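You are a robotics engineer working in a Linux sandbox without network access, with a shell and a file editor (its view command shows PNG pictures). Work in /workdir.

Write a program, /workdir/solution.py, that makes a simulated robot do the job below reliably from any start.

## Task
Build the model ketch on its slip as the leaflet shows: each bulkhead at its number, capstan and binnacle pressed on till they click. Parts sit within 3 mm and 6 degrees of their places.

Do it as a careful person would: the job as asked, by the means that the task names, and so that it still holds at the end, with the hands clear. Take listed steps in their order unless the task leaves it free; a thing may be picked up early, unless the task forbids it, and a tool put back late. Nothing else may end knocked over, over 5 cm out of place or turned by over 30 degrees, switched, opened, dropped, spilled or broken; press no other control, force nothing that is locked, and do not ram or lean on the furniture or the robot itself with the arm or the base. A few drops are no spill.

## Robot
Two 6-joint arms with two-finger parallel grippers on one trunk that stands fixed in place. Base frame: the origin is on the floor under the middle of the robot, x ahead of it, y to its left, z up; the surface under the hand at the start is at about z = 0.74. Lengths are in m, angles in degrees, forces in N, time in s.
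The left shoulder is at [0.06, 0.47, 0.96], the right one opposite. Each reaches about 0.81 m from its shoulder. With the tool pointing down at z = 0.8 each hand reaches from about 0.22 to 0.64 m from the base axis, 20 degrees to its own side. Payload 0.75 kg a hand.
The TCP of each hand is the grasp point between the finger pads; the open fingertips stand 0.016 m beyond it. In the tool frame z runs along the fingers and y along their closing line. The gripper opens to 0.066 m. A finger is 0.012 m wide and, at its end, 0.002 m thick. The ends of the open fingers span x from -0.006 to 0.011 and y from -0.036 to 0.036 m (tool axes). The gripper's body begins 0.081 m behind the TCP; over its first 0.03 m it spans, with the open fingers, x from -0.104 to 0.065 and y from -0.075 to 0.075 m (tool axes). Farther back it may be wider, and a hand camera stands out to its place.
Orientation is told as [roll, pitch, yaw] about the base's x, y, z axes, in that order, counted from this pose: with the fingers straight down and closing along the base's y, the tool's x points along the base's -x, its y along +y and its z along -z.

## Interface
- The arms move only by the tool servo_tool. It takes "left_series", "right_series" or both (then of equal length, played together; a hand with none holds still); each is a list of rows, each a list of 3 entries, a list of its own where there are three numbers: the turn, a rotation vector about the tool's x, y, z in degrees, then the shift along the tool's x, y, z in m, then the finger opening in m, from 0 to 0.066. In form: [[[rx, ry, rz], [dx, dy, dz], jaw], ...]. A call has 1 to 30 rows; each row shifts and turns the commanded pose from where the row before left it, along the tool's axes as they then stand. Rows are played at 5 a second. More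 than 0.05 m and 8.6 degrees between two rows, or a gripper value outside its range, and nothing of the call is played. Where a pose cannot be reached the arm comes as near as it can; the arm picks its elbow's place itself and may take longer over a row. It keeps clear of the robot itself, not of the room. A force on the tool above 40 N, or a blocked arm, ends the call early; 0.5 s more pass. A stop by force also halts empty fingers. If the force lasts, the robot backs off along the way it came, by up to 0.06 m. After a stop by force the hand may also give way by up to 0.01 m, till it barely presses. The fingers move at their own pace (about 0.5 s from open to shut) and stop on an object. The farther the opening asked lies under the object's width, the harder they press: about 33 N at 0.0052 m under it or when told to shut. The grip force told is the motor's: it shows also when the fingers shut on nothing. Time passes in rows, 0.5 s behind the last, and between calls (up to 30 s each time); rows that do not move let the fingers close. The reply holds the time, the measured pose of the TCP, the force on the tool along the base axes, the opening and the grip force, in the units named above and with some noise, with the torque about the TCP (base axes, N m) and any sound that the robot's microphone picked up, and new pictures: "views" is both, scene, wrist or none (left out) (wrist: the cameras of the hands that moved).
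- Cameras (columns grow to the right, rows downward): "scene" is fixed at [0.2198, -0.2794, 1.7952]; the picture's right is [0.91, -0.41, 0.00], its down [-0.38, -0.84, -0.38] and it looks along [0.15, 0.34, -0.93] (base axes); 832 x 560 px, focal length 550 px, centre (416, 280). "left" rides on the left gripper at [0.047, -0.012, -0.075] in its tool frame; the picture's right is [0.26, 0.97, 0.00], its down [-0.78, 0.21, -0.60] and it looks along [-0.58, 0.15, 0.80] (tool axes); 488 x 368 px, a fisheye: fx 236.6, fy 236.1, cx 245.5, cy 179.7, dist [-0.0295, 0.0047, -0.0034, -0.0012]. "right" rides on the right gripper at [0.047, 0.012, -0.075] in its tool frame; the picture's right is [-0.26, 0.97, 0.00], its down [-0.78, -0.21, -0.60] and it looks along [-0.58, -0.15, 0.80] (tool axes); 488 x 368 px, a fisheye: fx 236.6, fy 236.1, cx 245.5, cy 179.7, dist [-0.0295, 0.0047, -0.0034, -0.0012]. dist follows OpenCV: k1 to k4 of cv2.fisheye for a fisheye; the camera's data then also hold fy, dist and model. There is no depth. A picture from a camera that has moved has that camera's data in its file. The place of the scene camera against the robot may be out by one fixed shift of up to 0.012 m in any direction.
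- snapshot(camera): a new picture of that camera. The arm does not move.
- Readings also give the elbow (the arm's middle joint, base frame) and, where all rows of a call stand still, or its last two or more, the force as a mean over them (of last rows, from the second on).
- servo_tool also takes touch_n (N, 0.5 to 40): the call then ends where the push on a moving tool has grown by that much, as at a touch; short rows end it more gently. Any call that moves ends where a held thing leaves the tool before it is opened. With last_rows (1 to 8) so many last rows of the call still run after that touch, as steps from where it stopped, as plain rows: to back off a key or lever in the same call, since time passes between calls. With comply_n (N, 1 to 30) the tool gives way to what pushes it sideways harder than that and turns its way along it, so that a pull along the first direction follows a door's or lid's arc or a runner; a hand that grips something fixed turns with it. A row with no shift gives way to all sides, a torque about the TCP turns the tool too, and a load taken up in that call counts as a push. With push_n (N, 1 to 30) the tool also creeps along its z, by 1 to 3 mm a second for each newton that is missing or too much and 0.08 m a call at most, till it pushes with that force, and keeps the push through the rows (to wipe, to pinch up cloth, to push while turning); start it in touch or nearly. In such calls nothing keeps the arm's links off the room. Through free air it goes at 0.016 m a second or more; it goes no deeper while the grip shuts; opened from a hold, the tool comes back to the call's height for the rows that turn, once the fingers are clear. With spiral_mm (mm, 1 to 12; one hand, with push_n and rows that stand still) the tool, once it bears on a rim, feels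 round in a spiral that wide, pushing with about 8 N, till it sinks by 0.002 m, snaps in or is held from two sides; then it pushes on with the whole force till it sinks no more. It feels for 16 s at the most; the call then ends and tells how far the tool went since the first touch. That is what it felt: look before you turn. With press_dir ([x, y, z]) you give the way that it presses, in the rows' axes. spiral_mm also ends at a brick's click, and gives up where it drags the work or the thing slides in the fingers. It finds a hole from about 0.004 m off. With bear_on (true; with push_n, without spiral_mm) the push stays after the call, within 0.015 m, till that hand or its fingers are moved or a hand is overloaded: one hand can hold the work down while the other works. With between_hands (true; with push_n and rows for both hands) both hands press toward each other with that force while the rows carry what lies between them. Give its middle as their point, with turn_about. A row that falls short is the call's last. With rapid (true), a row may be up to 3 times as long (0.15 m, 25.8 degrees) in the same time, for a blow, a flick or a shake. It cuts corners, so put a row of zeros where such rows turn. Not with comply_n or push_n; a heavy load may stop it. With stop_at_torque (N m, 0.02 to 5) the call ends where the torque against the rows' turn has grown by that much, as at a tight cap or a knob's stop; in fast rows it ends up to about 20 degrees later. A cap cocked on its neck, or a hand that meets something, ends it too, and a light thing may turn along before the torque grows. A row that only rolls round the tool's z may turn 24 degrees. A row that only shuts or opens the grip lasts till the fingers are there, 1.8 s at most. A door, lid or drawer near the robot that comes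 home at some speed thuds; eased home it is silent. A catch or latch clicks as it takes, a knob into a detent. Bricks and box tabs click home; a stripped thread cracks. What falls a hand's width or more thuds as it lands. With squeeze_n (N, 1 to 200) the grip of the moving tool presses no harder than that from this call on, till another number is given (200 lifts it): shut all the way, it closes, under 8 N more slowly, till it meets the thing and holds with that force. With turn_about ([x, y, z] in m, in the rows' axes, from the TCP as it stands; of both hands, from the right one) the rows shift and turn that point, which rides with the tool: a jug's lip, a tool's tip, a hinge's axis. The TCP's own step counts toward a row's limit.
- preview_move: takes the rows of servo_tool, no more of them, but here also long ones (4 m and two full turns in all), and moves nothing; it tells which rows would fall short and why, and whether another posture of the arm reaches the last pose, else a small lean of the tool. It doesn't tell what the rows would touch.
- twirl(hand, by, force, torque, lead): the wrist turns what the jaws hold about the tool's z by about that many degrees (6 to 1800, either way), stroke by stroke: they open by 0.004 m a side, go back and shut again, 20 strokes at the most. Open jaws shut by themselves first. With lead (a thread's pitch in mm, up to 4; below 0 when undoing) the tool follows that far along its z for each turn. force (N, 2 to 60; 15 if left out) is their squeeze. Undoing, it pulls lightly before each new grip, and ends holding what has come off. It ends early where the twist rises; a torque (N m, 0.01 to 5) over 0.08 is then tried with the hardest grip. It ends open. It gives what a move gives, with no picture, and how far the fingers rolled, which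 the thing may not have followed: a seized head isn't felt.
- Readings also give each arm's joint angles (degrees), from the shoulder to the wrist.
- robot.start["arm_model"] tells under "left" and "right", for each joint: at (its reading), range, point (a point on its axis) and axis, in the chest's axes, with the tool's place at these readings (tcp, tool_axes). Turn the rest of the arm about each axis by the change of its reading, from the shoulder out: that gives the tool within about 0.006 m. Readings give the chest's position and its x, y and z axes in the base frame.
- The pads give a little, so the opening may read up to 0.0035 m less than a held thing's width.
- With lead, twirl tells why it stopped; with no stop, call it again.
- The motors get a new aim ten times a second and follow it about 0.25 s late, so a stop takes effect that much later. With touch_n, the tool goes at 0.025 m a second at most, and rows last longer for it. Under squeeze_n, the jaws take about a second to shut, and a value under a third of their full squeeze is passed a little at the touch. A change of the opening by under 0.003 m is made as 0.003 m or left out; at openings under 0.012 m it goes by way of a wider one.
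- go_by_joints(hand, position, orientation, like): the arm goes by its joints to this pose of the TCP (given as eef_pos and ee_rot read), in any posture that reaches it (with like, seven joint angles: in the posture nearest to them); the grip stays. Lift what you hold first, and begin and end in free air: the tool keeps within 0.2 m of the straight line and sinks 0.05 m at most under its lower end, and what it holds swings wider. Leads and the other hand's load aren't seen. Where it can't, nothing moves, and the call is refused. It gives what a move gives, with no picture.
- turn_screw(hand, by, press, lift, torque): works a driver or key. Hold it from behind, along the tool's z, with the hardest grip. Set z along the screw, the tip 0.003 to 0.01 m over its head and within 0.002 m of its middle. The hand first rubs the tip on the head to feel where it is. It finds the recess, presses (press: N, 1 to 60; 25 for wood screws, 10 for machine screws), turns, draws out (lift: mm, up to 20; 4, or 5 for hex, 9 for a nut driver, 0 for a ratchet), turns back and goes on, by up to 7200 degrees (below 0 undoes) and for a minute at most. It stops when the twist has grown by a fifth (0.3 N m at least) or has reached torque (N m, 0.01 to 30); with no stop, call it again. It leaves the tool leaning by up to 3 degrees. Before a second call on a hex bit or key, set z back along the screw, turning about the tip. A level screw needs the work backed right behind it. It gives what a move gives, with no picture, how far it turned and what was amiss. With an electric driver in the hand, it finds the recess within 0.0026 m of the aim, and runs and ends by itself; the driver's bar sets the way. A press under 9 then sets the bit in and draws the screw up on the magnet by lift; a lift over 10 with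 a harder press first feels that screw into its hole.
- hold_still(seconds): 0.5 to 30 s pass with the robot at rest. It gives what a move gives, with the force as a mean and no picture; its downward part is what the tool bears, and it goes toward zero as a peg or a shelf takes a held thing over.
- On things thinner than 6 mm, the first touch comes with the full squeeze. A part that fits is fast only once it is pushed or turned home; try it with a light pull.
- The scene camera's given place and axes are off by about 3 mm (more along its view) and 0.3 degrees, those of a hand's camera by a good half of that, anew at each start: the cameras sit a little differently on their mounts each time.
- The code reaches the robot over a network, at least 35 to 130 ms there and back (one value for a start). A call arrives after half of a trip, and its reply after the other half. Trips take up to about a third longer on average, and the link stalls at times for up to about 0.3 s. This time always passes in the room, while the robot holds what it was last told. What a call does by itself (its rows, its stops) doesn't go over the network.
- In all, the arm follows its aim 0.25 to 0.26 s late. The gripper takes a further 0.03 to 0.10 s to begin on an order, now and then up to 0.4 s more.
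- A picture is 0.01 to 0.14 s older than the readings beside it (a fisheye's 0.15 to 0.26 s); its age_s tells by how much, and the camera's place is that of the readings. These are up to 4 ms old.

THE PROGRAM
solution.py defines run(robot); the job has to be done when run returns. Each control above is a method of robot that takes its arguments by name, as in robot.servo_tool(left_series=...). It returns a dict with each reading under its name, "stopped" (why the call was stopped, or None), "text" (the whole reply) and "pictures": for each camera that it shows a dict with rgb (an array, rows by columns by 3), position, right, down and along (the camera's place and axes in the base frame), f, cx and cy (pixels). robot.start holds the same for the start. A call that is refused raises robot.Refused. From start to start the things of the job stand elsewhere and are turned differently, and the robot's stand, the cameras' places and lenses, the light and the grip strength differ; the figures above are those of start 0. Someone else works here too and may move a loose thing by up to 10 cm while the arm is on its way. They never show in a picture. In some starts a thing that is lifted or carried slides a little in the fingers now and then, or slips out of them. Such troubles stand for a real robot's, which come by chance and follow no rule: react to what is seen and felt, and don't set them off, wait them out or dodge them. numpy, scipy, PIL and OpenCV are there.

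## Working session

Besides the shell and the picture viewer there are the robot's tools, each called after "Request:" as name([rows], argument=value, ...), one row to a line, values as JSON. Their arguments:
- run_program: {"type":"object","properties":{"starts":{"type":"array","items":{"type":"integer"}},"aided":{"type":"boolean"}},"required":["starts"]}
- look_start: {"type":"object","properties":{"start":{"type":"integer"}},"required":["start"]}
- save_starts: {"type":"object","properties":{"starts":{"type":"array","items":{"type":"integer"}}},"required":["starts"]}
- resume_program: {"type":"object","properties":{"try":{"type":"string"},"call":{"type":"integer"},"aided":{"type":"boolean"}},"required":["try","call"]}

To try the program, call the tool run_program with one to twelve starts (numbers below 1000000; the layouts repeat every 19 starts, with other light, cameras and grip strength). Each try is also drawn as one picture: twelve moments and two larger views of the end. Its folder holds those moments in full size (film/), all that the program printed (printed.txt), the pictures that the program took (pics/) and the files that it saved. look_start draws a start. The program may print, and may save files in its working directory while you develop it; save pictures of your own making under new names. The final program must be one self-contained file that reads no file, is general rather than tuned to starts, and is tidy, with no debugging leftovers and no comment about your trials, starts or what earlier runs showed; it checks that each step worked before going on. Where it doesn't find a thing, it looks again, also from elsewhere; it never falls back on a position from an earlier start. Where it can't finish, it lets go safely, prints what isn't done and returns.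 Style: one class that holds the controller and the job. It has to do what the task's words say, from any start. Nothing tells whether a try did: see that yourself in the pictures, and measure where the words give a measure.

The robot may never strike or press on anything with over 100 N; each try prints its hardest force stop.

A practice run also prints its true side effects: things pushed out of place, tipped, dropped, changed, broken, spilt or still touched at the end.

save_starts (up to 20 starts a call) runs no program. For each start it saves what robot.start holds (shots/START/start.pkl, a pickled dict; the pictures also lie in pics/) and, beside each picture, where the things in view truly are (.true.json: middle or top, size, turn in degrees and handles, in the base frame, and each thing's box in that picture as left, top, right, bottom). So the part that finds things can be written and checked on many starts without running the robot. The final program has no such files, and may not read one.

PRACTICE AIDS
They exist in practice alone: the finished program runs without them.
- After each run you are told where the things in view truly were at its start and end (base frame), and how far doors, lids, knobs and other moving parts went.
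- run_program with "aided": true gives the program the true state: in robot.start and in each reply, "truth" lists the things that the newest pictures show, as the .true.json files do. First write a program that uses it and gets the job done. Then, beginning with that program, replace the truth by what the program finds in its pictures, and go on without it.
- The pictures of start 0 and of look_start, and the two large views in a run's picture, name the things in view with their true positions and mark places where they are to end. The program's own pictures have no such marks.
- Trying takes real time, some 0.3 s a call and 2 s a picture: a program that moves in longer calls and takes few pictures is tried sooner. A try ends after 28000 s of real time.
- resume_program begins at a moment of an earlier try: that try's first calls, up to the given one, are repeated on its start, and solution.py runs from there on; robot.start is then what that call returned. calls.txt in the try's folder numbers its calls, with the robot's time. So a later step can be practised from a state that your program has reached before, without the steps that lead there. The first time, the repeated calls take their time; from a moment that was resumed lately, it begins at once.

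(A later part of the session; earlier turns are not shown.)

```bash
cd /workdir && cat src/kit.py src/seek.py src/world.py
```

```text
# ---------------------------------------------------------------- the kit
# Sizes in mm. Each thing's frame has its origin in the middle of its foot, z up and x toward the bow.

TABLE = 0.74
MAT = 8
STATIONS = 116 - 42.0 * np.arange(7)
HALF_BEAMS = (25, 40, 49, 53, 51, 45, 35)
RACK_PLACES = 44.0 * np.arange(-3, 4)
KEEL_TOP, DECK_TOP, HATCH_TOP = 85.7, 4.0, 16.2
BOW_PIN, STERN_PIN = 95.0, -115.0
FORE_STEP, AFT_STEP = 53.0, -73.0
SIDE_VIEW = (X, Z, -Y)
NUMBER_COLOURS = ('red', 'orange', 'yellow', 'green', 'blue', 'purple', 'white')


def pin(x, radius, foot, top):
    return lathe([(radius, foot), (radius, top - 2.7), (0.56 * radius, top)], x, 0, 12, True)


def rounded(half_x, half_y, radius):
    angle = np.radians([0, 30, 60, 90])
    corner = np.c_[half_x - radius + radius * np.cos(angle), half_y - radius + radius * np.sin(angle)]
    return np.r_[corner, corner[::-1] * (-1, 1), -corner, corner[::-1] * (1, -1)]


def slip_shape():
    top, low = KEEL_TOP, 59.8
    body = [(-157, low), (-157, 54.5), (-147, 16), (137, 16), (155.5, 50.5), (157.4, low)]
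    stem = [(166.2, 101.8), (153.2, 101.8), (149.1, top)]
    slots = [(x + side * half, z) for x in STATIONS
             for side, half, z in ((1, 4.3, top), (1, 3.07, top - 2.5), (1, 3.07, low),
                                   (-1, 3.07, low), (-1, 3.07, top - 2.5), (-1, 4.3, top))]
    ends = np.r_[152.5, STATIONS, -160.4]
    teeth = [rectangle(a + 3.4, b - 3.4, low, top) for a, b in zip(ends[1:], ends)]
    pieces = [box(-189.6, 189.6, -50.15, 50.15, 0, 16),
              prism(body[1:5] + stem + slots + [(-157, top)], -2.91, 2.91, SIDE_VIEW,
                    [body, stem + [body[-1], (149.1, low)]] + teeth)]
    for side in (-1, 1):
        pieces += [mark(rectangle(x - 12.14, x + 12.14, side * 23.77, side * 48.05), 16) for x in STATIONS]
        pieces += [box(-151, 139.7, side * 2.91, side * 4.0, 16, 29.1), box(-151, 139.7, side * 2.91, side * 18.1, 16, 17.4)]
        pieces += [box(x - 8.86, x + 8.86, side * 2.91, side * 8.8, 52, top) for x in (FORE_STEP, AFT_STEP)]
    return join(*pieces, pin(BOW_PIN, 2.5, top, 101), pin(STERN_PIN, 2.5, top, 101))


def rack_shape():
    ribs = [box(x + side * 3.45, x + side * 9.6, -35.1, 35.1, MAT, 20.4) for x in RACK_PLACES for side in (-1, 1)]
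    return join(prism(rounded(159.8, 79.7, 6), 0, MAT), *ribs)


def board_shape():
    return join(prism(rounded(164.8, 109.7, 6), 0, MAT), box(72, 148, -81, -55, MAT, 30))


def bench_room():
    """The bench's slab, the wall at its left end, and the room that the leaflet, the cloths and the next bench take up."""
    leaflet = prism([(-45, 0), (110, 280), (400, 280), (400, 0)], -240, 220, SIDE_VIEW)
    return join(box(-900, 900, -1200, 700, -50, 0), box(-900, 900, 592, 700, 0, 900), leaflet,
                box(30, 400, -600, 600, 0, 55), box(-150, 400, -1200, -630, 0, 140))


def bulkhead_shape(beam):
    side = [(3.1, 24), (3.1, 3), (4.5, 0), (12, 0), (0.56 * beam, 11.6), (0.924 * beam, 34.7), (beam, 50)]
    wing = side[1:] + [(3.1, 50)]
    parts = [wing, [(-y, z) for y, z in wing], rectangle(-4, 4, 24, 50)]
    plate = prism(side + [(-y, z) for y, z in side[::-1]], -3.1, 3.1, (Y, Z, X), parts)
    tabs = [mark(rectangle(-12, 12, 27.7, 50), 3.1, (Y, Z, face)) for face in (X, -X)]
    return join(plate, *tabs, mark(rectangle(-3.1, 3.1, -12, 12), 50))


def deck_shape():
    side = [(149.4, 3), (137, 13.3), *zip(STATIONS, HALF_BEAMS), (-155, 29)]
    holes = [mark(circle(x, 0, r), DECK_TOP) for x, r in ((STERN_PIN, 2.8), (BOW_PIN, 3.4), (AFT_STEP, 5.3), (FORE_STEP, 5.3))]
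    pins = [pin(x, 2.8, DECK_TOP, 13.2) for x in (-49, -27)] + [pin(x, 2.3, HATCH_TOP, 23.5) for x in (7, 29)]
    return join(prism(side + [(x, -y) for x, y in side[::-1]], 0, DECK_TOP),
                box(-0.8, 37.2, -15, 15, DECK_TOP, HATCH_TOP), *holes, *pins)


def cabin_shape():
    return join(box(-21, 21, -18.8, 18.8, 0, 23), box(-22.7, 22.7, -20.4, 20.4, 23, 26))


def dinghy_shape():
    angle = np.arange(24) * np.pi / 12
    along, across = np.cos(angle), np.sign(np.sin(angle)) * np.abs(np.sin(angle)) ** 1.3
    rings = [np.c_[a * along, b * across, np.full(24, z)]
             for a, b, z in ((23.8, 12.4, 0), (24, 12.8, 6), (23.1, 9.9, 11), (21.3, 4.7, 14.8))]
    return join(loft(rings, True), box(-21, 21, -0.8, 0.8, 14.8, 15.8))


def capstan_shape():
    return lathe([(11, 0), (11, 1.9), (7.6, 6.4), (6.2, 18), (10.9, 18.5), (10.9, 23.8), (4, 26)])


def binnacle_shape():
    return lathe([(8.8, 0), (8.8, 3.9), (6.55, 6), (6.55, 19.8), (8.9, 20.3), (8.9, 25.9), (6.6, 30), (3, 31.8)])


def mast_shape(height, collar):
    return join(lathe([(5, 0), (5, 60), (4.5, collar), (3.4, height)], count=16),
                lathe([(8.2, collar - 1.4), (8.2, collar + 1.4)], count=16))


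def coat(colour, shape, count=24, key=False, outlined=False):
    """Points of one colour, spread over a shape's faces. A key is a spot to search for; an outlined coat is not
    surrounded by its colour."""
    faces = [(b.corners[hull.simplices], hull.equations[:, :3]) for b in shape.blocks for hull in [ConvexHull(b.corners)]]
    corners, normals = (np.concatenate(v) for v in zip(*faces))
    area = np.linalg.norm(np.cross(corners[:, 1] - corners[:, 0], corners[:, 2] - corners[:, 0]), axis=1)
    for b in shape.blocks:
        area[((corners.mean(1) + 0.1 * MM * normals) @ b.normals.T + b.offsets < 0).all(1)] = 0
    face = np.searchsorted(np.cumsum(area), (np.arange(count) + 0.5) / count * area.sum())
    points = np.einsum('nk,nkd->nd', np.random.default_rng(0).dirichlet((1, 1, 1), count), corners[face])
    corners = corners.reshape(-1, 3)
    corners = corners[ConvexHull(corners).vertices]
    return Record(colour=colour, points=points, normals=normals[face], corners=corners[::len(corners) // 50 + 1], key=key,
                  outlined=outlined, centre=(corners.min(0) + corners.max(0)) / 2, size=np.median(np.ptp(corners, axis=0)))


def make_coats():
    """The colours by which each thing is found."""
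    def mat(x, y, *more):
        rim = [box(-x, x, side * (y - 9), side * y, 7, 8) for side in (-1, 1)] + [box(side * (x - 7), side * x, -y, y, 7, 8) for side in (-1, 1)]
        return [coat('mat', join(*rim), 120, True, True), *more]

    def mast(height, collar):
        return [coat('spar', lathe([(4.5, 0), (3.4, height)], count=8), 60, outlined=True),
                coat('white', lathe([(8.2, collar - 1.4), (8.2, collar + 1.4)], count=8), 16, True)]

    squares = [coat(colour, box(x - 11, x + 11, side * 25, side * 47, 15.9, 16), 12, colour in ('red', 'blue'))
               for x, colour in zip(STATIONS, NUMBER_COLOURS) for side in (-1, 1)]
    coats = {'slip': squares + [coat('brown', box(side * 160, side * 188, -48, 48, 15.9, 16), 40) for side in (-1, 1)],
             'rack': mat(159.8, 79.7, coat('wood', join(*[box(x - 9, x + 9, -34, 34, 20, 20.4) for x in RACK_PLACES]), 40)),
             'board': mat(164.8, 109.7, coat('wood', box(72, 148, -81, -55, 29.9, 30))),
             'deck': [coat('mahogany', box(-0.8, 37.2, -15, 15, DECK_TOP, HATCH_TOP), 40, True, True),
                      coat('wood', Record(blocks=deck_shape().blocks[:1]), 120, outlined=True)],
             'capstan': [coat('iron', capstan_shape(), 80, True, True)],
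             'binnacle': [coat('brass', binnacle_shape(), 80, True, True)],
             'cabin': [coat('white', box(-22.7, 22.7, -20.4, 20.4, 25.9, 26), 80, True, True),
                       coat('mahogany', box(-21, 21, -18.8, 18.8, 0, 22), 30, True)],
             'dinghy': [coat('white', Record(blocks=dinghy_shape().blocks[:1]), 80, True, True)],
             'short mast': mast(136, 106.2), 'tall mast': mast(186, 142.9)}
    for k, (colour, beam) in enumerate(zip(NUMBER_COLOURS, HALF_BEAMS)):
        legs = [box(-3.1, 3.1, side * 5, side * 0.5 * beam, 14, 26) for side in (-1, 1)]
        wings = [box(-3.1, 3.1, side * 14, side * 0.9 * beam, 36, 48) for side in (-1, 1)]
        coats[f'bulkhead {k + 1}'] = [coat(colour, box(-3.1, 3.1, -12, 12, 27.7, 50), 48, True, True), coat('wood', join(*legs, *wings), 30)]
    return coats


def pinches(point, closing, width, tilts, depths, cost=0.0):
    """Grasps as (pose, width, cost). They close along a line through a point; the hand is tilted about that line,
    and the fingertips reach by one of the depths beyond the point."""
    grasps = []
    for tilt in tilts:
        along = turn(closing * tilt * DEG) @ -Z
        for across in (closing, -closing):
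            axes = np.column_stack([np.cross(across, along), across, along])
            unseen = 0.3 * (axes[:2, 0] @ point[:2] > 0)
            grasps += [(pose((point + along * (depth - FINGERTIP / MM)) * MM, axes), width * MM,
                        cost + unseen + 0.6 * (min(abs(tilt), 90) / 60) ** 2 + 0.06 * (depths[0] - depth))
                       for depth in depths]
    return grasps


def stances(shape, downs):
    """The poses in which a shape lies on a level top with one of these directions down."""
    corners = np.concatenate([b.corners for b in shape.blocks])
    tips = [Rotation.align_vectors([-Z], [down])[0].as_matrix() for down in downs]
    middle = (corners.min(0) + corners.max(0)) / 2
    return np.array([pose(np.r_[-(tip @ middle)[:2], -(corners @ tip[2]).min()], tip) for tip in tips])


def make_kit():
    """The bases and the parts, the parts in the leaflet's order."""
    tilts, steep = (0, 12, 25, 35, 45), (0, 15, 28, 40, 52, 65, 78, 90, 110, 135)
    both = tilts + tuple(-tilt for tilt in tilts[1:])

    def kind(shape, grasps=(), turns=1, host=None, x=0, z=0, entry=0, downs=(-Z,), clicks=False):
        """A thing looks the same in so many turns about its z; a part goes down by entry into its seat on the host."""
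        turns = np.array([flat_pose(0, 0, 0, 2 * np.pi * k / turns) for k in range(turns)])
        poses, widths, costs = map(np.array, zip(*grasps or [(np.eye(4), 0, 0)]))
        return dict(shape=shape, solid=solid(shape.blocks), turns=turns, stances=stances(shape, downs), host=host,
                    grasps=Record(poses=turns[:, None] @ poses, widths=widths, costs=costs),
                    seat=pose((x * MM, 0, z * MM)), entry=entry * MM, clicks=clicks)

    def bulkhead(x, beam):
        grasps = [grasp for y in (18, 25) if y < beam - 6
                  for grasp in pinches((0, y, 41), X, 6, (10, 0, -15, -25, -35, -45), (8, 5), 0.02 * (y - 18))]
        return kind(bulkhead_shape(beam), grasps, 2, 'slip', x, KEEL_TOP - 50, 50, (X, -X))

    def fitting(shape, head, width, x):
        grasps = pinches((0, 0, head), Y, width, steep, (11, 8, 5))
        return kind(shape, grasps, 16, 'slip', x, KEEL_TOP + DECK_TOP, 12, (-Z, X, -X, Z), True)

    def mast(height, collar, x):
        grasps = pinches((0, 0, collar + 15), Y, 8.4, steep, (12,)) + pinches((0, 0, collar - 24), Y, 9.4, steep[3:], (12,))
        return kind(mast_shape(height, collar), grasps, 16, 'deck', x, 56 - KEEL_TOP, 34, (X, -X))

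    handles = ((11, 6), (-31, 6), (FORE_STEP, 17.7), (AFT_STEP, 17.7))
    kit = {'bench': dict(kind(bench_room()), shape=mark(rectangle(-395.8, 395.8, -596.6, 596.6), 0)),
           'slip': kind(slip_shape(), [g for x, w in handles for g in pinches((x, 0, 78), Y, w, both, (12, 7), abs(x) / 60)]),
           'rack': kind(rack_shape(), [g for x in RACK_PLACES for g in pinches((x, 0, 17), X, 19, both, (7, 4), abs(x) / 100)]),
           'board': kind(board_shape())}
    kit |= {f'bulkhead {k + 1}': bulkhead(x, beam) for k, (x, beam) in enumerate(zip(STATIONS, HALF_BEAMS))}
    hatch = pinches((18, 0, 12), Y, 30, both, (6, 3)) + pinches((18, 0, 12), X, 38, both, (6, 3))
    roof = pinches((0, 0, 24), Y, 40.8, tilts, (12, 7)) + pinches((0, 0, 24), X, 45.4, tilts, (12, 7))
    kit['deck'] = kind(deck_shape(), hatch, 1, 'slip', 0, KEEL_TOP, 16)
    kit['capstan'] = fitting(capstan_shape(), 20, 22, BOW_PIN)
    kit['binnacle'] = fitting(binnacle_shape(), 23, 18, STERN_PIN)
    kit['cabin'] = kind(cabin_shape(), roof, 2, 'deck', -38, DECK_TOP, 10, (-Z, X, Y, Z))
    kit['dinghy'] = kind(dinghy_shape(), pinches((0, 0, 6), Y, 25.5, tilts, (4, 2, 0)), 2, 'deck', 18, HATCH_TOP, 8, (-Z, Z))
    kit['short mast'] = mast(136, 106.2, AFT_STEP)
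    kit['tall mast'] = mast(186, 142.9, FORE_STEP)
    coats = make_coats()
    return {name: dict(fields, coats=coats.get(name, ())) for name, fields in kit.items()}


# ---------------------------------------------------------------- finding things by their colours
# A colour is given against the bench's wood, in logarithms: red less green, blue less green, and brightness.

PALETTE = {'wood': (0.02, -0.05, 0.0), 'mat': (-0.43, 0.1, -0.5), 'brown': (0.2, -0.08, -0.2), 'mahogany': (0.26, 0.06, -0.7),
           'iron': (-0.12, 0.25, -0.8), 'brass': (0.1, -0.55, -0.4), 'spar': (0.2, -0.3, -0.35), 'white': (-0.11, 0.2, 0.35),
           'red': (0.77, 0.11, -0.45), 'orange': (0.34, -0.46, -0.3), 'yellow': (0.01, -0.8, -0.25),
           'green': (-0.69, -0.31, -0.6), 'blue': (-0.65, 0.58, -0.35), 'purple': (0.16, 0.76, -0.35)}


def grid_points(*axes):
    return np.stack(np.meshgrid(*axes, indexing='ij'), -1).reshape(-1, len(axes))


def balance(view):
    """Express a picture's colours against the wood in it, and note where it shows nothing but the hands."""
    pixels = project(view, grid_points(np.arange(0.25, 0.65, 0.01), np.arange(-0.6, 0.6, 0.01), [TABLE]))
    shades = np.log(sample(view.smooth, pixels[in_picture(view, pixels)]) + 10)
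    red, green, blue = shades.T
    wood = shades[(0 < red - green) & (red - green < 0.3) & (0.08 < green - blue) & (green - blue < 0.6) & (green > 4)]
    tones = np.log(view.smooth + 10) - (np.median(wood, 0) if len(wood) > 20 else np.log([170, 148, 115]))
    view.tones = np.dstack([tones[..., 0] - tones[..., 1], tones[..., 2] - tones[..., 1], tones.mean(2)]).astype(np.float32)
    height, width = view.rgb.shape[:2]
    pixels = grid_points(np.arange(1.5, height, 4), np.arange(1.5, width, 4))[:, ::-1]
    far = view.pose[:3, 3] + pixel_rays(view, pixels) * (0.2 if view.fisheye else 1.1)
    free = (in_picture(view, pixels, 2) & in_sight(view, far)).reshape(height // 4, width // 4)
    view.free = cv2.resize(free.astype(np.float32), (width, height))


def colour_map(view, colour):
    """How much each pixel looks like a colour of the palette."""
    if colour not in view.maps:
        if not hasattr(view, 'tones'):
            balance(view)
        miss = view.tones - np.float32(PALETTE[colour])
        width = 0.06 + 0.25 * np.hypot(*PALETTE[colour][:2])
        miss = (miss[..., 0] ** 2 + miss[..., 1] ** 2) / width ** 2 + (np.maximum(np.abs(miss[..., 2]) - 0.3, 0) / 0.2) ** 2
        view.maps[colour] = (np.exp(-miss / 2) * view.free + 0.25 * (1 - view.free)).astype(np.float32)
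    return view.maps[colour]


def spots(views, key, points, taken, count):
    """Those of the points where the pictures best show a spot of the key's colour and size; taken are coats of
    other things, as arrays of corners."""
    score = 0
    for view in views:
        shown = colour_map(view, key.colour) * view.free
        for corners in taken:
            outline = cv2.convexHull(np.clip(project(view, corners), -1e4, 1e4).astype(np.int32))
            cv2.polylines(cv2.fillConvexPoly(shown, outline, 0), [outline], True, 0, 5)
        width = 0.3 * key.size * view.focal[0] / np.linalg.norm(points.mean(0) - view.pose[:3, 3])
        shown = cv2.GaussianBlur(shown, (0, 0), width) - cv2.GaussianBlur(shown, (0, 0), 2.5 * width)
        pixels = project(view, points)
        score = score + np.sqrt(np.maximum(sample(shown, pixels), 0) * in_picture(view, pixels))
    found = []
    while len(found) < count and score.max() > 0.1:
        found.append(points[score.argmax()])
        score = score * (np.linalg.norm(points - found[-1], axis=1) > 0.6 * key.size)
    return found


def coat_scores(views, coats, poses):
    """How well the pictures' colours agree with a thing at each of the poses; at most 1."""
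    axes, origins = poses[:, :3, :3], poses[:, None, :3, 3]
    angles = np.arange(12) * np.pi / 6
    total = weights = 1e-6
    for view, coat in ((view, coat) for view in views for coat in coats):
        def shown(points):
            return sample(colour_map(view, coat.colour), project(view, points @ axes.transpose(0, 2, 1) + origins))

        sight = unit((view.pose[:3, 3] - origins) @ axes - coat.centre)
        facing = np.clip(3 * np.sum(coat.normals * sight, 2), 0, 1)
        score = np.sum(facing * shown(coat.points), 1) / (facing.sum(1) + 1e-6)
        if coat.outlined:
            first = unit(np.cross(sight, (0.5, 0.6, 0.7)))
            ways = np.cos(angles)[:, None] * first + np.sin(angles)[:, None] * np.cross(sight, first)
            margin = 1.5 * MM + 0.04 * coat.size + 0.8 * np.linalg.norm(origins - view.pose[:3, 3], axis=2, keepdims=True) / view.focal[0]
            ring = coat.corners[np.argmax(ways @ coat.corners.T, 2)] + margin * ways
            score = score - shown(np.concatenate([ring, (ring + np.roll(ring, 1, 1)) / 2], 1)).mean(1)
        weight = np.minimum(facing.mean(1), 0.25) * (2 if coat.key else 1)
        total, weights = total + weight * score, weights + weight
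    return total / weights


def climb(views, thing, poses, shift, angle, keep=20):
    """Take the poses whose colours agree best and improve them by random steps; gives them best first, with their scores."""
    random = np.random.default_rng(0)
    poses = poses[np.argsort(-coat_scores(views, thing.coats, poses))[:keep]]
    for scale in (1, 1, 0.6, 0.6, 0.35, 0.2):
        trials = np.repeat(poses, 24, 0)
        steps = random.normal(size=(len(trials), 2, 3)) * scale * (np.arange(len(trials)) % 24 > 0)[:, None, None]
        turned = Rotation.from_rotvec(steps[:, 1] * angle).as_matrix() @ trials[:, :3, :3]
        trials[:, :3, 3] += steps[:, 0] * shift + (trials[:, :3, :3] - turned) @ thing.solid.centre
        trials[:, :3, :3] = turned
        scores = coat_scores(views, thing.coats, trials).reshape(-1, 24)
        poses, scores = trials[scores.argmax(1) + 24 * np.arange(len(scores))], scores.max(1)
    return poses[np.argsort(-scores)], np.sort(scores)[::-1]


def distinct(thing, poses, shift, angle):
    """The indices of the poses that are not like an earlier one."""
    kept = []
    for k, T in enumerate(poses):
        alike = (np.trace((T @ thing.turns)[:, :3, :3] @ poses[j, :3, :3].T, axis1=1, axis2=2).max() > 1 + 2 * np.cos(angle)
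                 and np.linalg.norm(apply(T, thing.solid.centre) - apply(poses[j], thing.solid.centre)) < shift for j in kept)
        if not any(alike):
            kept.append(k)
    return kept


def poses_at(point, key, tips, count):
    """Poses that put a key's middle at the point, with the thing tipped in the given ways and turned in so many."""
    yaws = np.array([turn(Z * 2 * np.pi * k / count) for k in range(count)])
    return [pose(point - axes @ key.centre, axes) for tip in tips for axes in yaws @ tip]


class KetchBuilder:
    """Builds the ketch: keeps an estimate of the arms, cameras and things, plans the moves and does the job."""

    def __init__(self, robot):
        self.robot = robot
        self.cov = np.zeros((0, 0))
        self.nodes = []
        self.clicks = 0
        self.arms = {name: self.add_arm(name) for name in ('left', 'right')}
        self.read(robot.start)
        self.scene = self.add_node(name='scene', arm=None)
        self.put(self.scene, None, make_view(robot.start['pictures']['scene']).told, 8 * MM, 0.3 * DEG)
        self.things = {name: self.add_node(name=name, known=False, lost=True, home=None, clicked=False, sights=(), **kind)
                       for name, kind in make_kit().items()}
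        self.bench, self.slip, self.rack, self.board, *self.parts = self.things.values()

    # ------------------------------------------------------------ the estimate
    # Cameras and things hang on an arm, on one another or on the room. One Kalman filter holds the errors of them all
    # and of the arms' joint readings, so every picture of a known thing also calibrates the arm that took it.

    def add_node(self, size=6, **fields):
        slots = np.arange(size) + len(self.cov)
        self.cov = np.pad(self.cov, (0, size))
        self.nodes.append(Record(slots=slots, parent=None, local=np.eye(4), **fields))
        return self.nodes[-1]

    def add_arm(self, name):
        start = self.robot.start
        model, chest = start['arm_model'][name], np.array(start['chest position'])
        arm = self.add_node(12, name=name, shoulder=chest + model['point'][1], errors=np.zeros((2, 6)), q=None,
                            aim=None, synced=False, jaw=WIDEST, held=None)
        self.cov[arm.slots, arm.slots] = np.r_[JOINT_OFFSETS, JOINT_WOBBLE] ** 2
        lens = make_view(start['pictures'][name])
        arm.mount = inverse(read_pose(start[name + '_eef_pos'], start[name + '_ee_rot'])) @ lens.told
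        arm.camera = self.add_node(name=name, arm=arm, lens=lens)
        self.put(arm.camera, arm, arm.mount, 1.5 * MM, 0.2 * DEG)
        return arm

    def read(self, reply):
        """Take in the readings of a reply."""
        for name, arm in self.arms.items():
            self.set_joints(arm, read_pose(reply[name + '_eef_pos'], reply[name + '_ee_rot']))
            arm.width = reply[name + '_width']
        self.reply = reply
        self.clicks += 'click' in reply['text']

    def set_joints(self, arm, tool):
        """The part of a joint's error that depends on the posture is forgotten as the arm moves."""
        q = solve_joints(arm.shoulder, tool)
        kept = 1.0 if arm.q is None else np.exp(-np.linalg.norm(q - arm.q) / (60 * DEG))
        slots = arm.slots[6:]
        self.cov[slots] *= kept
        self.cov[:, slots] *= kept
        self.cov[slots, slots] += (1 - kept ** 2) * JOINT_WOBBLE ** 2
        arm.errors[1] *= kept
        arm.q = q

    @staticmethod
    def joints(arm):
        """The true joint angles."""
        return arm.q + arm.errors.sum(0)

    def place(self, node):
        if node is None:
            return np.eye(4)
        if hasattr(node, 'shoulder'):
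            return arm_frames(node.shoulder, self.joints(node)).tool
        return self.place(node.parent) @ node.local

    def put(self, node, parent, local, shift, angle):
        """Start a node's estimate afresh; shift and angle are its standard deviations in the parent's axes."""
        node.parent, node.local, node.known, node.lost = parent, local, True, False
        self.cov[node.slots] = self.cov[:, node.slots] = 0
        self.loosen(node, shift, angle)

    def hang(self, node, parent, shift, angle):
        """Hang a node on another parent, where it is."""
        self.put(node, parent, inverse(self.place(parent)) @ self.place(node), shift, angle)

    def loosen(self, node, shift, angle, pivot=None):
        """Allow that the node has shifted, and turned about a point of its parent; a round thing's spin never shows."""
        spread = swing(node.local, node.local[:3, 3] if pivot is None else pivot, shift, angle)
        if len(getattr(node, 'turns', ())) > 2:
            spread[3:] -= np.outer(node.local[:3, 2], node.local[:3, 2] @ spread[3:])
        self.cov[np.ix_(node.slots, node.slots)] += spread @ spread.T

    def motions(self, node, point):
        """How each of the filter's errors shifts and turns a point that rides on the node."""
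        out = np.zeros((6, len(self.cov)))
        while node is not None:
            if hasattr(node, 'shoulder'):
                frames = arm_frames(node.shoulder, self.joints(node))
                out[:, node.slots] = np.tile(np.c_[np.cross(frames.axes, point - frames.points), frames.axes].T, 2)
            else:
                axes = self.place(node.parent)[:3, :3]
                out[:3, node.slots[:3]] = out[3:, node.slots[3:]] = axes
                out[:3, node.slots[3:]] = np.cross(axes.T, point - self.place(node)[:3, 3]).T
            node = node.parent
        return out

    def correct(self, errors):
        for node in self.nodes:
            if hasattr(node, 'shoulder'):
                node.errors += errors[node.slots].reshape(2, 6)
            else:
                node.local = nudged(node.local, errors[node.slots])

    # ------------------------------------------------------------ looking

    def known(self, *but):
        return [thing for thing in self.things.values() if thing.known and not any(thing is other for other in but)]

    def shapes(self, *but):
        return [(thing.shape, self.place(thing)) for thing in self.known(self.bench, *but)]

    def take_view(self, camera, picture):
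        view = make_view(picture)
        view.camera = camera
        if camera.arm:
            self.set_joints(camera.arm, view.told @ inverse(camera.arm.mount))
        return view

    def set_screens(self, view):
        """Bring the view's pose up to date and note what the hands hide in it."""
        view.pose = self.place(view.camera)
        view.screens = [(hand_screen(round(arm.width, 3), arm is view.camera.arm), self.place(arm)) for arm in self.arms.values()]

    def measure(self, view, thing, least=0.5):
        """Fit a thing to a picture and, if it fits, let the filter learn from it."""
        for final in (False, True):
            self.set_screens(view)
            prior = self.place(thing)
            motions = self.motions(thing, prior[:3, 3]) - self.motions(view.camera, prior[:3, 3])
            cov = motions @ self.cov @ motions.T + np.diag(MODEL_ERROR ** 2)
            fit = match_shape(view, thing.shape, prior, np.linalg.cholesky(cov), self.shapes(thing))
            fit.good = fit.count >= 15 and fit.share >= least
            if not fit.good:
                return fit
            gain, step = self.cov @ motions.T @ np.linalg.inv(cov), difference(fit.pose, prior)
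            self.correct(gain @ step)
            if final or np.linalg.norm(step[3:]) < 1.5 * DEG:
                self.cov -= gain @ (cov - fit.cov) @ gain.T
                self.cov = (self.cov + self.cov.T) / 2
                self.set_screens(view)
                return fit

    def snap(self, camera):
        return self.take_view(camera, self.robot.snapshot(camera=camera.name)['pictures'][camera.name])

    def observe(self, view, *things):
        """Measure things and what they stand on; tells for each whether it was seen (None: out of sight)."""
        chain = []
        for thing in things:
            line = []
            while thing is not None and not hasattr(thing, 'shoulder'):
                line, thing = [thing] + line, thing.parent
            chain += [link for link in line if not any(link is other for other in chain)]
        fits = {thing.name: self.measure(view, thing) for thing in chain}
        return {name: True if fit.good else False if fit.count >= 30 else None for name, fit in fits.items()}
```

```bash
cd /workdir && cat src/move.py src/find.py src/plan.py
```

```text
    # ------------------------------------------------------------ moving
    # The joints have friction, so each trails the motors' aim by a lead that depends on the way it last moved.

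    def other(self, arm):
        return self.arms['left' if arm.name == 'right' else 'right']

    def play(self, arm, aims, rest=1, stride=0.045, **options):
        """Lead the motors' aim through these poses, then let the arm come to rest."""
        rows, jaw = [], float(np.clip(arm.jaw, 0, WIDEST))
        for aim in aims:
            step = difference(aim, arm.aim)
            count = int(max(np.linalg.norm(step[:3]) / stride, np.linalg.norm(step[3:]) / (8 * DEG))) + 1
            for _ in range(count):
                shift, angle = (step / count).reshape(2, 3) @ arm.aim[:3, :3]
                rows.append([(angle / DEG).tolist(), shift.tolist(), jaw])
                arm.aim = nudged(arm.aim, step / count)
        rows += [[[0, 0, 0], [0, 0, 0], jaw]] * rest
        for first in range(0, len(rows), 30):
            self.read(self.robot.servo_tool(**{arm.name + '_series': rows[first:first + 30]}, **options))
            if self.reply['stopped'] or 'out of reach' in self.reply['text']:
                arm.aim, arm.synced = arm_frames(arm.shoulder, arm.q).tool, False
                raise RuntimeError(f"the {arm.name} arm stopped short: {self.reply['stopped'] or 'out of reach'}")

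    def sync(self, arm):
        """Rows are steps from the motors' aim, which a move by joints makes known."""
        if not arm.synced:
            arm.aim, arm.synced = arm_frames(arm.shoulder, arm.q + joint_leads(arm.q)[0] / 2).tool, True
            angles = Rotation.from_matrix(arm.aim[:3, :3] @ FINGERS_DOWN).as_euler('xyz', degrees=True)
            self.read(self.robot.go_by_joints(hand=arm.name, position=arm.aim[:3, 3].tolist(), orientation=angles.tolist(),
                                              like=list(self.reply[arm.name + '_joint angles'])))

    def follow(self, arm, path, **options):
        """Move through true joint angles, with the leads that the joints need."""
        here, lead, aims = self.joints(arm), solve_joints(arm.shoulder, arm.aim) - arm.q, []
        for q in path:
            lead, here = np.clip(lead + 8 * (q - here), *joint_leads(q)), q
            aims.append(arm_frames(arm.shoulder, q - arm.errors.sum(0) + lead).tool)
        self.play(arm, aims, **options)

    def glide(self, arm, *goals, pace=0.012, **options):
        """Move the tool along straight lines, by pace in each row."""
        here, path = self.place(arm), []
        for goal in goals:
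            step = difference(goal, here)
            count = int((np.linalg.norm(step[:3]) + 0.15 * np.linalg.norm(step[3:])) / pace) + 1
            path += [nudged(here, step * k / count) for k in range(1, count + 1)] + [goal]
            here = goal
        self.follow(arm, solve_joints(arm.shoulder, np.array(path)), **options)

    def set_jaw(self, arm, opening, **options):
        if opening != arm.jaw:
            arm.jaw = opening
            self.play(arm, [], rest=2, **options)

    def bodies(self, arm, q=None, opening=None):
        """The hand, the forearm and what the hand holds, as (solid, pose)."""
        frames = arm_frames(arm.shoulder, self.joints(arm) if q is None else q)
        held = [(arm.held.solid, frames.tool @ arm.held.local)] if arm.held else []
        return hand_bodies(frames.tool, arm.width if opening is None else opening) + [(HAND[3], frames.forearm)] + held

    def obstacles(self, *but):
        """The room and the things that no hand holds."""
        held = [arm.held for arm in self.arms.values()]
        return [(thing.solid, self.place(thing)) for thing in self.known(*but, *held)] + [(STAND, np.eye(4))]

    def raised(self, arm, q, shift):
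        """The posture with the tool shifted, and drawn in as far as it takes to stay within reach."""
        tool = shifted(arm_frames(arm.shoulder, q).tool, shift)
        inward = -np.array([np.cos(q[0]), np.sin(q[0]), 0])
        postures = solve_joints(arm.shoulder, np.array([shifted(tool, inward * k * 0.02) for k in range(8)]))
        return np.clip(postures[np.argmax(joint_room(postures) > 0)], JOINT_LOW, JOINT_HIGH)

    def find_route(self, arm, end, obstacles, margin=0.022):
        """Postures to pass on the way to the end, with straight moves of the joints between them."""
        start = self.joints(arm)
        tight = [(q, clearance(self.bodies(arm, q), obstacles, margin)) for q in (start, end)]
        tight = [(q, gap) for q, gap in tight if gap < margin]

        def free(q):
            need = min([margin] + [gap - 2 * MM + 0.2 * sweep(arm.shoulder, q, near) for near, gap in tight])
            return clearance(self.bodies(arm, q), obstacles, margin, need) >= need

        def ways_out(q):
            back = -arm_frames(arm.shoulder, q).tool[:3, 2]
            shifts = [Z * 0.04, Z * 0.09, Z * 0.16, Z * 0.24, back * 0.07, back * 0.14, back * 0.1 + Z * 0.1]
            return [self.raised(arm, q, shift) for shift in shifts]

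        @lru_cache(maxsize=None)
        def length(a, b):
            return sweep(arm.shoulder, stops[a], stops[b])

        @lru_cache(maxsize=None)
        def passable(a, b):
            shares = np.linspace(1, 0, int(length(a, b) / 0.02) + 2, endpoint=False)
            return all(free(stops[a] + share * (stops[b] - stops[a])) for k in (0, 2, 1, 3) for share in shares[k::4])

        folded = [np.r_[q[0], REST[1:5], q[5]] for q in (start, end)]
        stops = [start, *ways_out(start), folded[0], folded[1], *ways_out(end), end]
        last, half = len(stops) - 1, len(stops) // 2
        routes = [sorted({0, a, b, last}) for a in range(half) for b in range(half, last + 1)]
        for route in sorted(routes, key=lambda route: sum(map(length, route, route[1:])) + 0.03 * len(route)):
            if all(map(passable, route, route[1:])):
                return [stops[k] for k in route[1:]]
        return None

    def travel(self, arm, goal):
        """Bring the arm to a posture, or its tool to a pose, keeping clear of everything."""
        self.sync(arm)
        end, other = goal if goal.ndim == 1 else solve_joints(arm.shoulder, goal), self.other(arm)
        route = None
        if clearance(self.bodies(arm, end), self.bodies(other), 0.03) >= 0.03:
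            route = self.find_route(arm, end, self.obstacles() + self.bodies(other))
        if route is None and not self.resting(other) and goal is not REST:
            self.rest(other)
            route = self.find_route(arm, end, self.obstacles() + self.bodies(other))
        if route is None:
            raise RuntimeError(f'no free way for the {arm.name} arm')
        here, path = self.joints(arm), []
        for q in route:
            count = int(max(sweep(arm.shoulder, here, q) / 0.045, np.linalg.norm(q - here) / (7 * DEG))) + 2
            path += list(np.linspace(here, q, count + 1)[1:]) + [q]
            here = q
        self.follow(arm, path)

    def resting(self, arm):
        return np.abs(self.joints(arm) - REST).max() < 8 * DEG

    def rest(self, arm):
        if not self.resting(arm):
            self.travel(arm, REST)

    # ------------------------------------------------------------ fine moves
    # They come in from above and from one side, so that no joint has to turn back through its friction.

    def tool_for(self, arm, node, goal):
        """The pose of the tool that brings the node, which is the arm or rides on it, to the goal."""
        return goal if node is arm else goal @ inverse(node.local)

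    def close_in(self, arm, node, goal, height, angle=0.6 * DEG):
        """Bring the node to the given height over the goal."""
        tool = self.tool_for(arm, node, goal)
        q, lower = solve_joints(arm.shoulder, np.array([shifted(tool, Z * (height + 0.01)), shifted(tool, Z * height)]))
        outward = np.array([np.cos(q[0]), np.sin(q[0]), 0])
        side = outward * np.sign(lower[2] - q[2]) - np.cross(Z, outward)
        self.glide(arm, shifted(tool, Z * (height + 0.032) + side * 6 * MM), shifted(tool, Z * (height + 0.018) + side * 5 * MM))
        for _ in range(3):
            error = difference(tool, self.place(arm))[3:]
            if np.linalg.norm(error) < angle:
                break
            self.play(arm, [nudged(arm.aim, np.r_[0, 0, 0, error])])
        while self.height(node, goal) > height + 0.4 * MM:
            left = self.height(node, goal) - height
            step = min(left, 3.5 * MM if left > 7 * MM else 2.5 * MM)
            self.step_down(arm, node, shifted(goal, side * max(0.3 * (left - step - 7 * MM), 0)), step)
            if self.lag(arm) > 7 * MM:
                raise RuntimeError(f'the {arm.name} hand met something on its way down')

    def height(self, node, goal):
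        return self.place(node)[2, 3] - goal[2, 3]

    @staticmethod
    def lag(arm):
        """How far the arm is held back from going down; it pushes with about 1 N for each mm."""
        free = arm_frames(arm.shoulder, arm.q + np.r_[0, joint_leads(arm.q)[1][1], -0.4 * DEG, 0, 0, 0]).tool
        return free[2, 3] - arm.aim[2, 3]

    def step_down(self, arm, node, goal, step, gain=0.8):
        """One step down that also steers the node over the goal."""
        miss = (goal[:3, 3] - self.place(node)[:3, 3]) * (1, 1, 0)
        self.play(arm, [shifted(arm.aim, gain * miss - Z * step)], rest=0, stride=5 * MM)

    def lower(self, arm, node, goal, height, push, step=3 * MM, gain=0.6):
        """Go down to a height over the goal, unless the arm is held back by push; tells whether it got there."""
        while self.height(node, goal) > height + 0.4 * MM:
            if self.lag(arm) > push:
                return False
            self.step_down(arm, node, goal, min(step, self.height(node, goal) - height + 0.4 * MM), gain)
        return True

    def ease(self, arm):
        """Stop pushing down."""
        if self.lag(arm) > 3 * MM:
            self.play(arm, [shifted(arm.aim, Z * (self.lag(arm) - 2 * MM))], rest=0, stride=8 * MM)

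    # ------------------------------------------------------------ choosing where to look from

    def viewpoint(self, arm, point, things, sights=(), ranges=(0.13, 0.18, 0.25), avoid=(), along=np.zeros(3)):
        """A posture from which the arm's camera sees much of the things at the point; if it can, it looks along the
        given line and not along any of the earlier sights."""
        lens, mount, other = arm.camera.lens, arm.camera.local, self.other(arm)
        azimuth, rise, reach = (v.ravel() for v in np.meshgrid(np.arange(0, 360, 20) * DEG, np.radians([18, 33, 50, 70]), ranges))
        sight = -np.c_[np.cos(azimuth) * np.cos(rise), np.sin(azimuth) * np.cos(rise), np.sin(rise)]
        ahead = unit(Z * 0.17 - mount[:3, 3])
        own = np.array([unit(np.cross(Y, ahead)), np.cross(ahead, unit(np.cross(Y, ahead))), ahead])
        level = unit(np.cross(Z, sight))
        roll = np.arange(8)[:, None, None] * np.pi / 4
        first = np.cos(roll) * level + np.sin(roll) * np.cross(sight, level)
        tools = np.tile(np.eye(4), (8, len(sight), 1, 1))
        tools[..., :3, :3] = np.stack([first, np.cross(sight, first), np.broadcast_to(sight, first.shape)], -1) @ own
        tools[..., :3, 3] = point - sight * reach[:, None] - tools[..., :3, :3] @ mount[:3, 3]
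        q = solve_joints(arm.shoulder, tools)
        cost = 0.15 * np.linalg.norm(q - self.joints(arm), axis=-1) + sum(2.5 * (sight @ s) ** 2 for s in sights)
        cost -= 2 * np.minimum(np.abs(sight @ along), 0.75) + np.minimum(np.sin(rise), 0.7)
        cost = np.where(joint_room(q - arm.errors.sum(0)) > 4 * DEG, cost, np.inf)
        obstacles = self.obstacles() + self.bodies(other) + list(avoid)
        options = []
        for k in np.argsort(cost.min(0) + np.log(reach)):
            rolls = (r for r in np.argsort(cost[:, k]) if np.isfinite(cost[r, k]))
            r = next((r for r in rolls if clearance(self.bodies(arm, q[r, k]), obstacles, 0.03, 0.03) >= 0.03), None)
            if r is not None:
                lens.pose = tools[r, k] @ mount
                lens.screens = [(hand_screen(arm.jaw, True), tools[r, k]), (hand_screen(round(other.width, 3), False), self.place(other))]
                worth = 0.0 if things else -np.log(reach[k])
                for thing in things:
                    place = self.place(thing)
                    edges = edge_points(lens, thing.shape, place, self.shapes(thing), 6)
                    near = np.exp(-(np.linalg.norm(apply(place, edges.points) - point, axis=1) / 0.08) ** 2)
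                    worth += np.log(near.sum() + 1)
                options.append((cost[r, k] - worth, r, k))
                if len(options) == 20:
                    break
        if not options:
            raise RuntimeError(f'the {arm.name} camera has nowhere to look from')
        return q[min(options)[1:]]

    def sight(self, camera, point):
        return unit(point - self.place(camera)[:3, 3])

    def middle(self, thing):
        return apply(self.place(thing), thing.solid.centre)

    # ------------------------------------------------------------ finding things

    def key_spots(self, views, thing, key, points, count):
        taken = [apply(self.place(other), c.corners) for other in self.known(thing) if not other.lost
                 for c in other.coats if c.colour == key.colour]
        return spots(views, key, points, taken, count)

    def bench_points(self, height):
        """Points at a height over that part of the bench where loose things can be."""
        points = grid_points(np.arange(0.15, 0.8, 0.004), np.arange(-0.62, 0.68, 0.004), [TABLE + height])
        if not self.bench.known:
            return points
        x, y, _ = apply(inverse(self.place(self.bench)), points).T
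        return points[(-0.4 < x) & (x < 0.06) & (np.abs(y) < 0.595)]

    def choose(self, views, thing, poses, scores, shift, angle, count):
        """Fit a thing's edges from the likeliest poses; gives the fit whose edges and colours agree best."""
        fits, others = [], self.shapes(thing)
        for k in distinct(thing, poses, 3 * MM, 12 * DEG)[:count]:
            spread = swing(poses[k], apply(poses[k], thing.solid.centre), shift, angle)
            if len(views) == 1:
                fits.append(match_shape(views[0], thing.shape, poses[k], spread, others))
            else:
                fits.append(fit_shape(views, thing.shape, poses[k], spread, others, (7, 5, 3, 2), spacing=2.5))
        for fit, score in zip(fits, coat_scores(views, thing.coats, np.array([fit.pose for fit in fits]))):
            fit.score = score
        return max(fits, key=lambda fit: fit.merit + fit.score)

    def find_base(self, view, thing):
        """Find a big thing that stands level, in the scene camera's picture."""
        level = MAT * MM * (thing.host is not None)
        poses = [T for key in thing.coats if key.key
                 for point in self.key_spots([view], thing, key, self.bench_points(level + key.centre[2]), 5)
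                 for T in poses_at(point, key, [np.eye(3)], 48)]
        if poses:
            flat = np.array([1, 1, 0])
            poses, scores = climb([view], thing, np.array(poses), flat * (4 * MM + 0.07 * thing.coats[0].size), Z * 4 * DEG)
            fit = self.choose([view], thing, poses, scores, flat * 4 * MM, Z * 3 * DEG, 4)
            if fit.share > 0.45 and fit.score > 0.3:
                self.put(thing, None, fit.pose, (0.015, 0.015, 0.3 * MM + level / 2), (0.1 * DEG + level, 0.1 * DEG + level, 2 * DEG))
                self.measure(view, thing, 0.4)
            return fit

    def likely_poses(self, view, part):
        """Where the scene camera's picture suggests that a part lies, the likeliest place first."""
        found = []
        for key in (key for key in part.coats if key.key):
            for point in self.key_spots([view], part, key, self.bench_points(0.018), 6):
                poses = np.array(poses_at(point, key, part.stances[:, :3, :3], 16))
                poses, scores = climb([view], part, poses, (3 * MM, 3 * MM, 0), Z * 10 * DEG, 4)
                found.append((scores[0], poses[0]))
        found.sort(key=lambda pair: -pair[0])
        return found

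    # ------------------------------------------------------------ choosing grasps

    @staticmethod
    def reach_costs(arm, tools, lift):
        """How awkward poses of the tool are for the arm, there and lifted."""
        lifted = tools.copy()
        lifted[..., 2, 3] += lift
        room = joint_room(solve_joints(arm.shoulder, np.array([tools, lifted])) - arm.errors.sum(0)).min(0)
        return np.where(room > 0, 2.5 * np.exp(-np.abs(room) / (10 * DEG)), np.inf)

    @staticmethod
    def gap_cost(arm, tool, width, obstacles):
        """How tight it is for the open hand to come down to a pose."""
        gap, least = 7 * MM, 1.2 * MM
        for height in (0, 0.015, 0.03, 0.045):
            gap = clearance(hand_bodies(shifted(tool, Z * height), min(width + 0.013, WIDEST)), obstacles, gap, least)
            if gap < least:
                return np.inf
        forearm = arm_frames(arm.shoulder, solve_joints(arm.shoulder, tool)).forearm
        return 1.2 * np.exp(-(gap - least) / (1.5 * MM)) if clearance([(HAND[3], forearm)], obstacles, 0.01) >= 0.01 else np.inf

    def options(self, thing, at, lift, *but):
        """The grasps of a thing at a pose: how awkward they are (by arm, turn and grasp) and how tight."""
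        arms, tools = list(self.arms.values()), at @ thing.grasps.poses
        obstacles = self.obstacles(thing, *but) + [(thing.solid, at)]

        @lru_cache(maxsize=None)
        def tightness(a, turned, k):
            return self.gap_cost(arms[a], tools[turned, k], thing.grasps.widths[k], obstacles)

        return Record(arms=arms, reach=np.array([self.reach_costs(arm, tools, lift) for arm in arms]), tightness=tightness)

    def pick_options(self, part):
        return self.options(part, self.place(part), 0.07)

    def seat_options(self, part):
        return self.options(part, self.seat(part), part.entry + 0.04)

    @staticmethod
    def best_turns(options):
        """For each arm and grasp, the cost of its best turn."""
        count, _, grasps = options.reach.shape
        return np.array([[cheapest(options.reach[a, :, k], lambda turned: options.tightness(a, turned, k))[1]
                          for k in range(grasps)] for a in range(count)])

    def seat(self, part):
        """Where a part belongs."""
        host = self.things[part.host]
        return (self.place(host) if host.host is None or host.parent is self.slip else self.seat(host)) @ part.seat

    def plan_carry(self, part):
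        """The arm, turn and grasp that bring a part from where it is to its seat, and what that costs."""
        here, there = self.pick_options(part), self.seat_options(part)
        index, cost = cheapest(here.reach[:, :, None] + there.reach[:, None] + part.grasps.costs,
                               lambda a, t1, t2, k: here.tightness(a, t1, k) + there.tightness(a, t2, k))
        return index and (here.arms[index[0]], index[1], index[3]), cost

    def plan_fit(self, arm, part):
        """The turn in which a held part is best fitted, or None."""
        tools, obstacles = self.seat(part) @ part.turns @ inverse(part.local), self.obstacles()
        index, _ = cheapest(self.reach_costs(arm, tools, part.entry + 0.04),
                            lambda turned: self.gap_cost(arm, tools[turned], arm.width, obstacles))
        return index and part.turns[index]

    def on_bench(self, points, margin):
        """Which points lie so far inside the bench's near edge."""
        return apply(inverse(self.place(self.bench)), points)[..., 0] > -0.396 + margin

    def plan_relay(self, arm, part, grip, width):
        """Where to put down a part that is held at grip, so that it can be taken again in a way that fits."""
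        usable = self.best_turns(self.seat_options(part)) + part.grasps.costs
        obstacles, table = self.obstacles(part), [(self.bench.solid, self.place(self.bench))]
        spots = [p for x in np.arange(0.22, 0.56, 0.03) for y in np.arange(-0.56, 0.57, 0.04) for p in [np.array([x, y, TABLE])]]
        spots += [apply(self.place(self.board), (x, y, MAT * MM)) for x in (-0.1, -0.05, 0, 0.05) for y in (0, 0.03, 0.06)]
        room = part.solid.radius + 0.02
        ball = solid(lathe([(room / MM, 2), (room / MM, 40)], count=8).blocks, 0.01)
        spots = [p for p in spots if self.on_bench(p, room) and clearance([(ball, pose(p))], obstacles, MM, MM) >= MM]
        spots = np.array([flat_pose(*p, yaw) for p in spots[::len(spots) // 40 + 1] for yaw in np.arange(0, 360, 30) * DEG])
        places, costs = [], []
        for stance in part.stances if len(spots) else ():
            tools = spots[0] @ stance @ part.grasps.poses
            turned, k = np.nonzero((tools[..., 2, 2] < -0.5) & (np.abs(tools[..., 2, 1]) < 0.2) & np.isfinite(usable).any(0))
            gaps = np.array([self.gap_cost(arm, tools[i, j], part.grasps.widths[j], table) for i, j in zip(turned, k)])
            if np.isfinite(gaps).any():
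                again = spots[:, None] @ stance @ part.grasps.poses[turned, k]
                onward = [self.reach_costs(a, again, 0.07) + gaps + cost[k] for a, cost in zip(self.arms.values(), usable)]
                places.append(spots @ stance)
                costs.append(self.reach_costs(arm, places[-1] @ grip, 0.07) + np.min(onward, axis=(0, 2)))
        index, _ = cheapest(np.array(costs), lambda s, k: self.gap_cost(arm, places[s][k] @ grip, width, obstacles))
        return index and places[index[0]][index[1]]

    # ------------------------------------------------------------ choosing where a base should stand

    def plan_drag(self, base, goal):
        """The arm and grasp that drag a base to the goal, or None."""
        start, riders = self.place(base), self.riders(base)
        step = difference(goal, start)
        path = np.array([nudged(start, step * share) for share in np.linspace(0, 1, 5)])
        others = self.obstacles(base, self.bench, *riders)
        gaps = [clearance([(base.solid, T)], others, 0.01) for T in path]
        if min(gaps[1:]) < min(gaps[0], 0.01) - MM:
            return None
        here = self.options(base, start, 0.05)
        there = self.options(base, goal, 0.05, *riders)
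        along = np.array([self.reach_costs(arm, path[:, None, None] @ base.grasps.poses, 0.05).max(0) for arm in here.arms])
        index, _ = cheapest(along + base.grasps.costs, lambda *index: here.tightness(*index) + there.tightness(*index))
        return index and (here.arms[index[0]], *index[1:])

    def riders(self, base):
        """The things that stand on a base."""
        return [thing for thing in self.known() if thing.parent is base or getattr(thing.parent, 'parent', None) is base]

    def plan_stand(self, base, needs):
        """A better place for a base, or None. Each need is a list of ways to meet it: an arm, poses of the tool in the
        base's frame, their costs and how far they lift. The first need counts the most."""
        start = self.place(base)
        steps = np.array([(x, y, yaw) for x in np.arange(-0.27, 0.1, 0.03) for y in np.arange(-0.16, 0.17, 0.04)
                          for yaw in np.arange(-60, 61, 15) * DEG]).round(6)
        stands = np.array([nudged(start, np.r_[x, y, 0, 0, 0, yaw]) for x, y, yaw in steps])
        moved = np.linalg.norm(steps * (5, 5, 1), axis=1)
        borne = self.on_bench(stands[:, None, :3, 3] + stands[:, None, :3, 0] * [[-0.12], [0.12]], 0.03).all(1)
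        stands, moved = stands[borne | (moved == 0)], moved[borne | (moved == 0)]
        costs = moved + 2.0 * (moved > 0)
        for k, ways in enumerate(needs):
            ways = [(self.reach_costs(arm, stands[:, None] @ tools, lift) + cost).min(1) for arm, tools, cost, lift in ways]
            costs += np.min(ways + [np.full(len(stands), 12.0 if k else 100.0)], axis=0)
        index, _ = cheapest(costs, lambda k: 0 if moved[k] == 0 or self.plan_drag(base, stands[k]) else np.inf)
        return stands[index] if moved[index] else None

    def seat_needs(self, part):
        """The ways to reach a part's seat, for plan_stand()."""
        picks = np.minimum(self.best_turns(self.pick_options(part)), 4.0) + part.grasps.costs
        seat, ways = inverse(self.place(self.slip)) @ self.seat(part), []
        slant = part.grasps.poses[0, :, 2, 2]
        for arm, costs in zip(self.arms.values(), picks):
            order = np.array([k for k in np.argsort(costs) if slant[k] < -0.3])
            order = order[np.unique(part.grasps.poses[0, order, :3, :3].round(2), axis=0, return_index=True)[1]]
            ways.append((arm, (seat @ part.grasps.poses[:, order]).reshape(-1, 4, 4), np.tile(costs[order], len(part.turns)),
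                         part.entry + 0.04))
        return ways

    def pick_needs(self, part):
        """The ways to reach a part in the rack, for plan_stand()."""
        tools = (part.local @ part.grasps.poses).reshape(-1, 4, 4)
        return [(arm, tools, np.tile(part.grasps.costs, len(part.turns)), 0.07) for arm in self.arms.values()]
```

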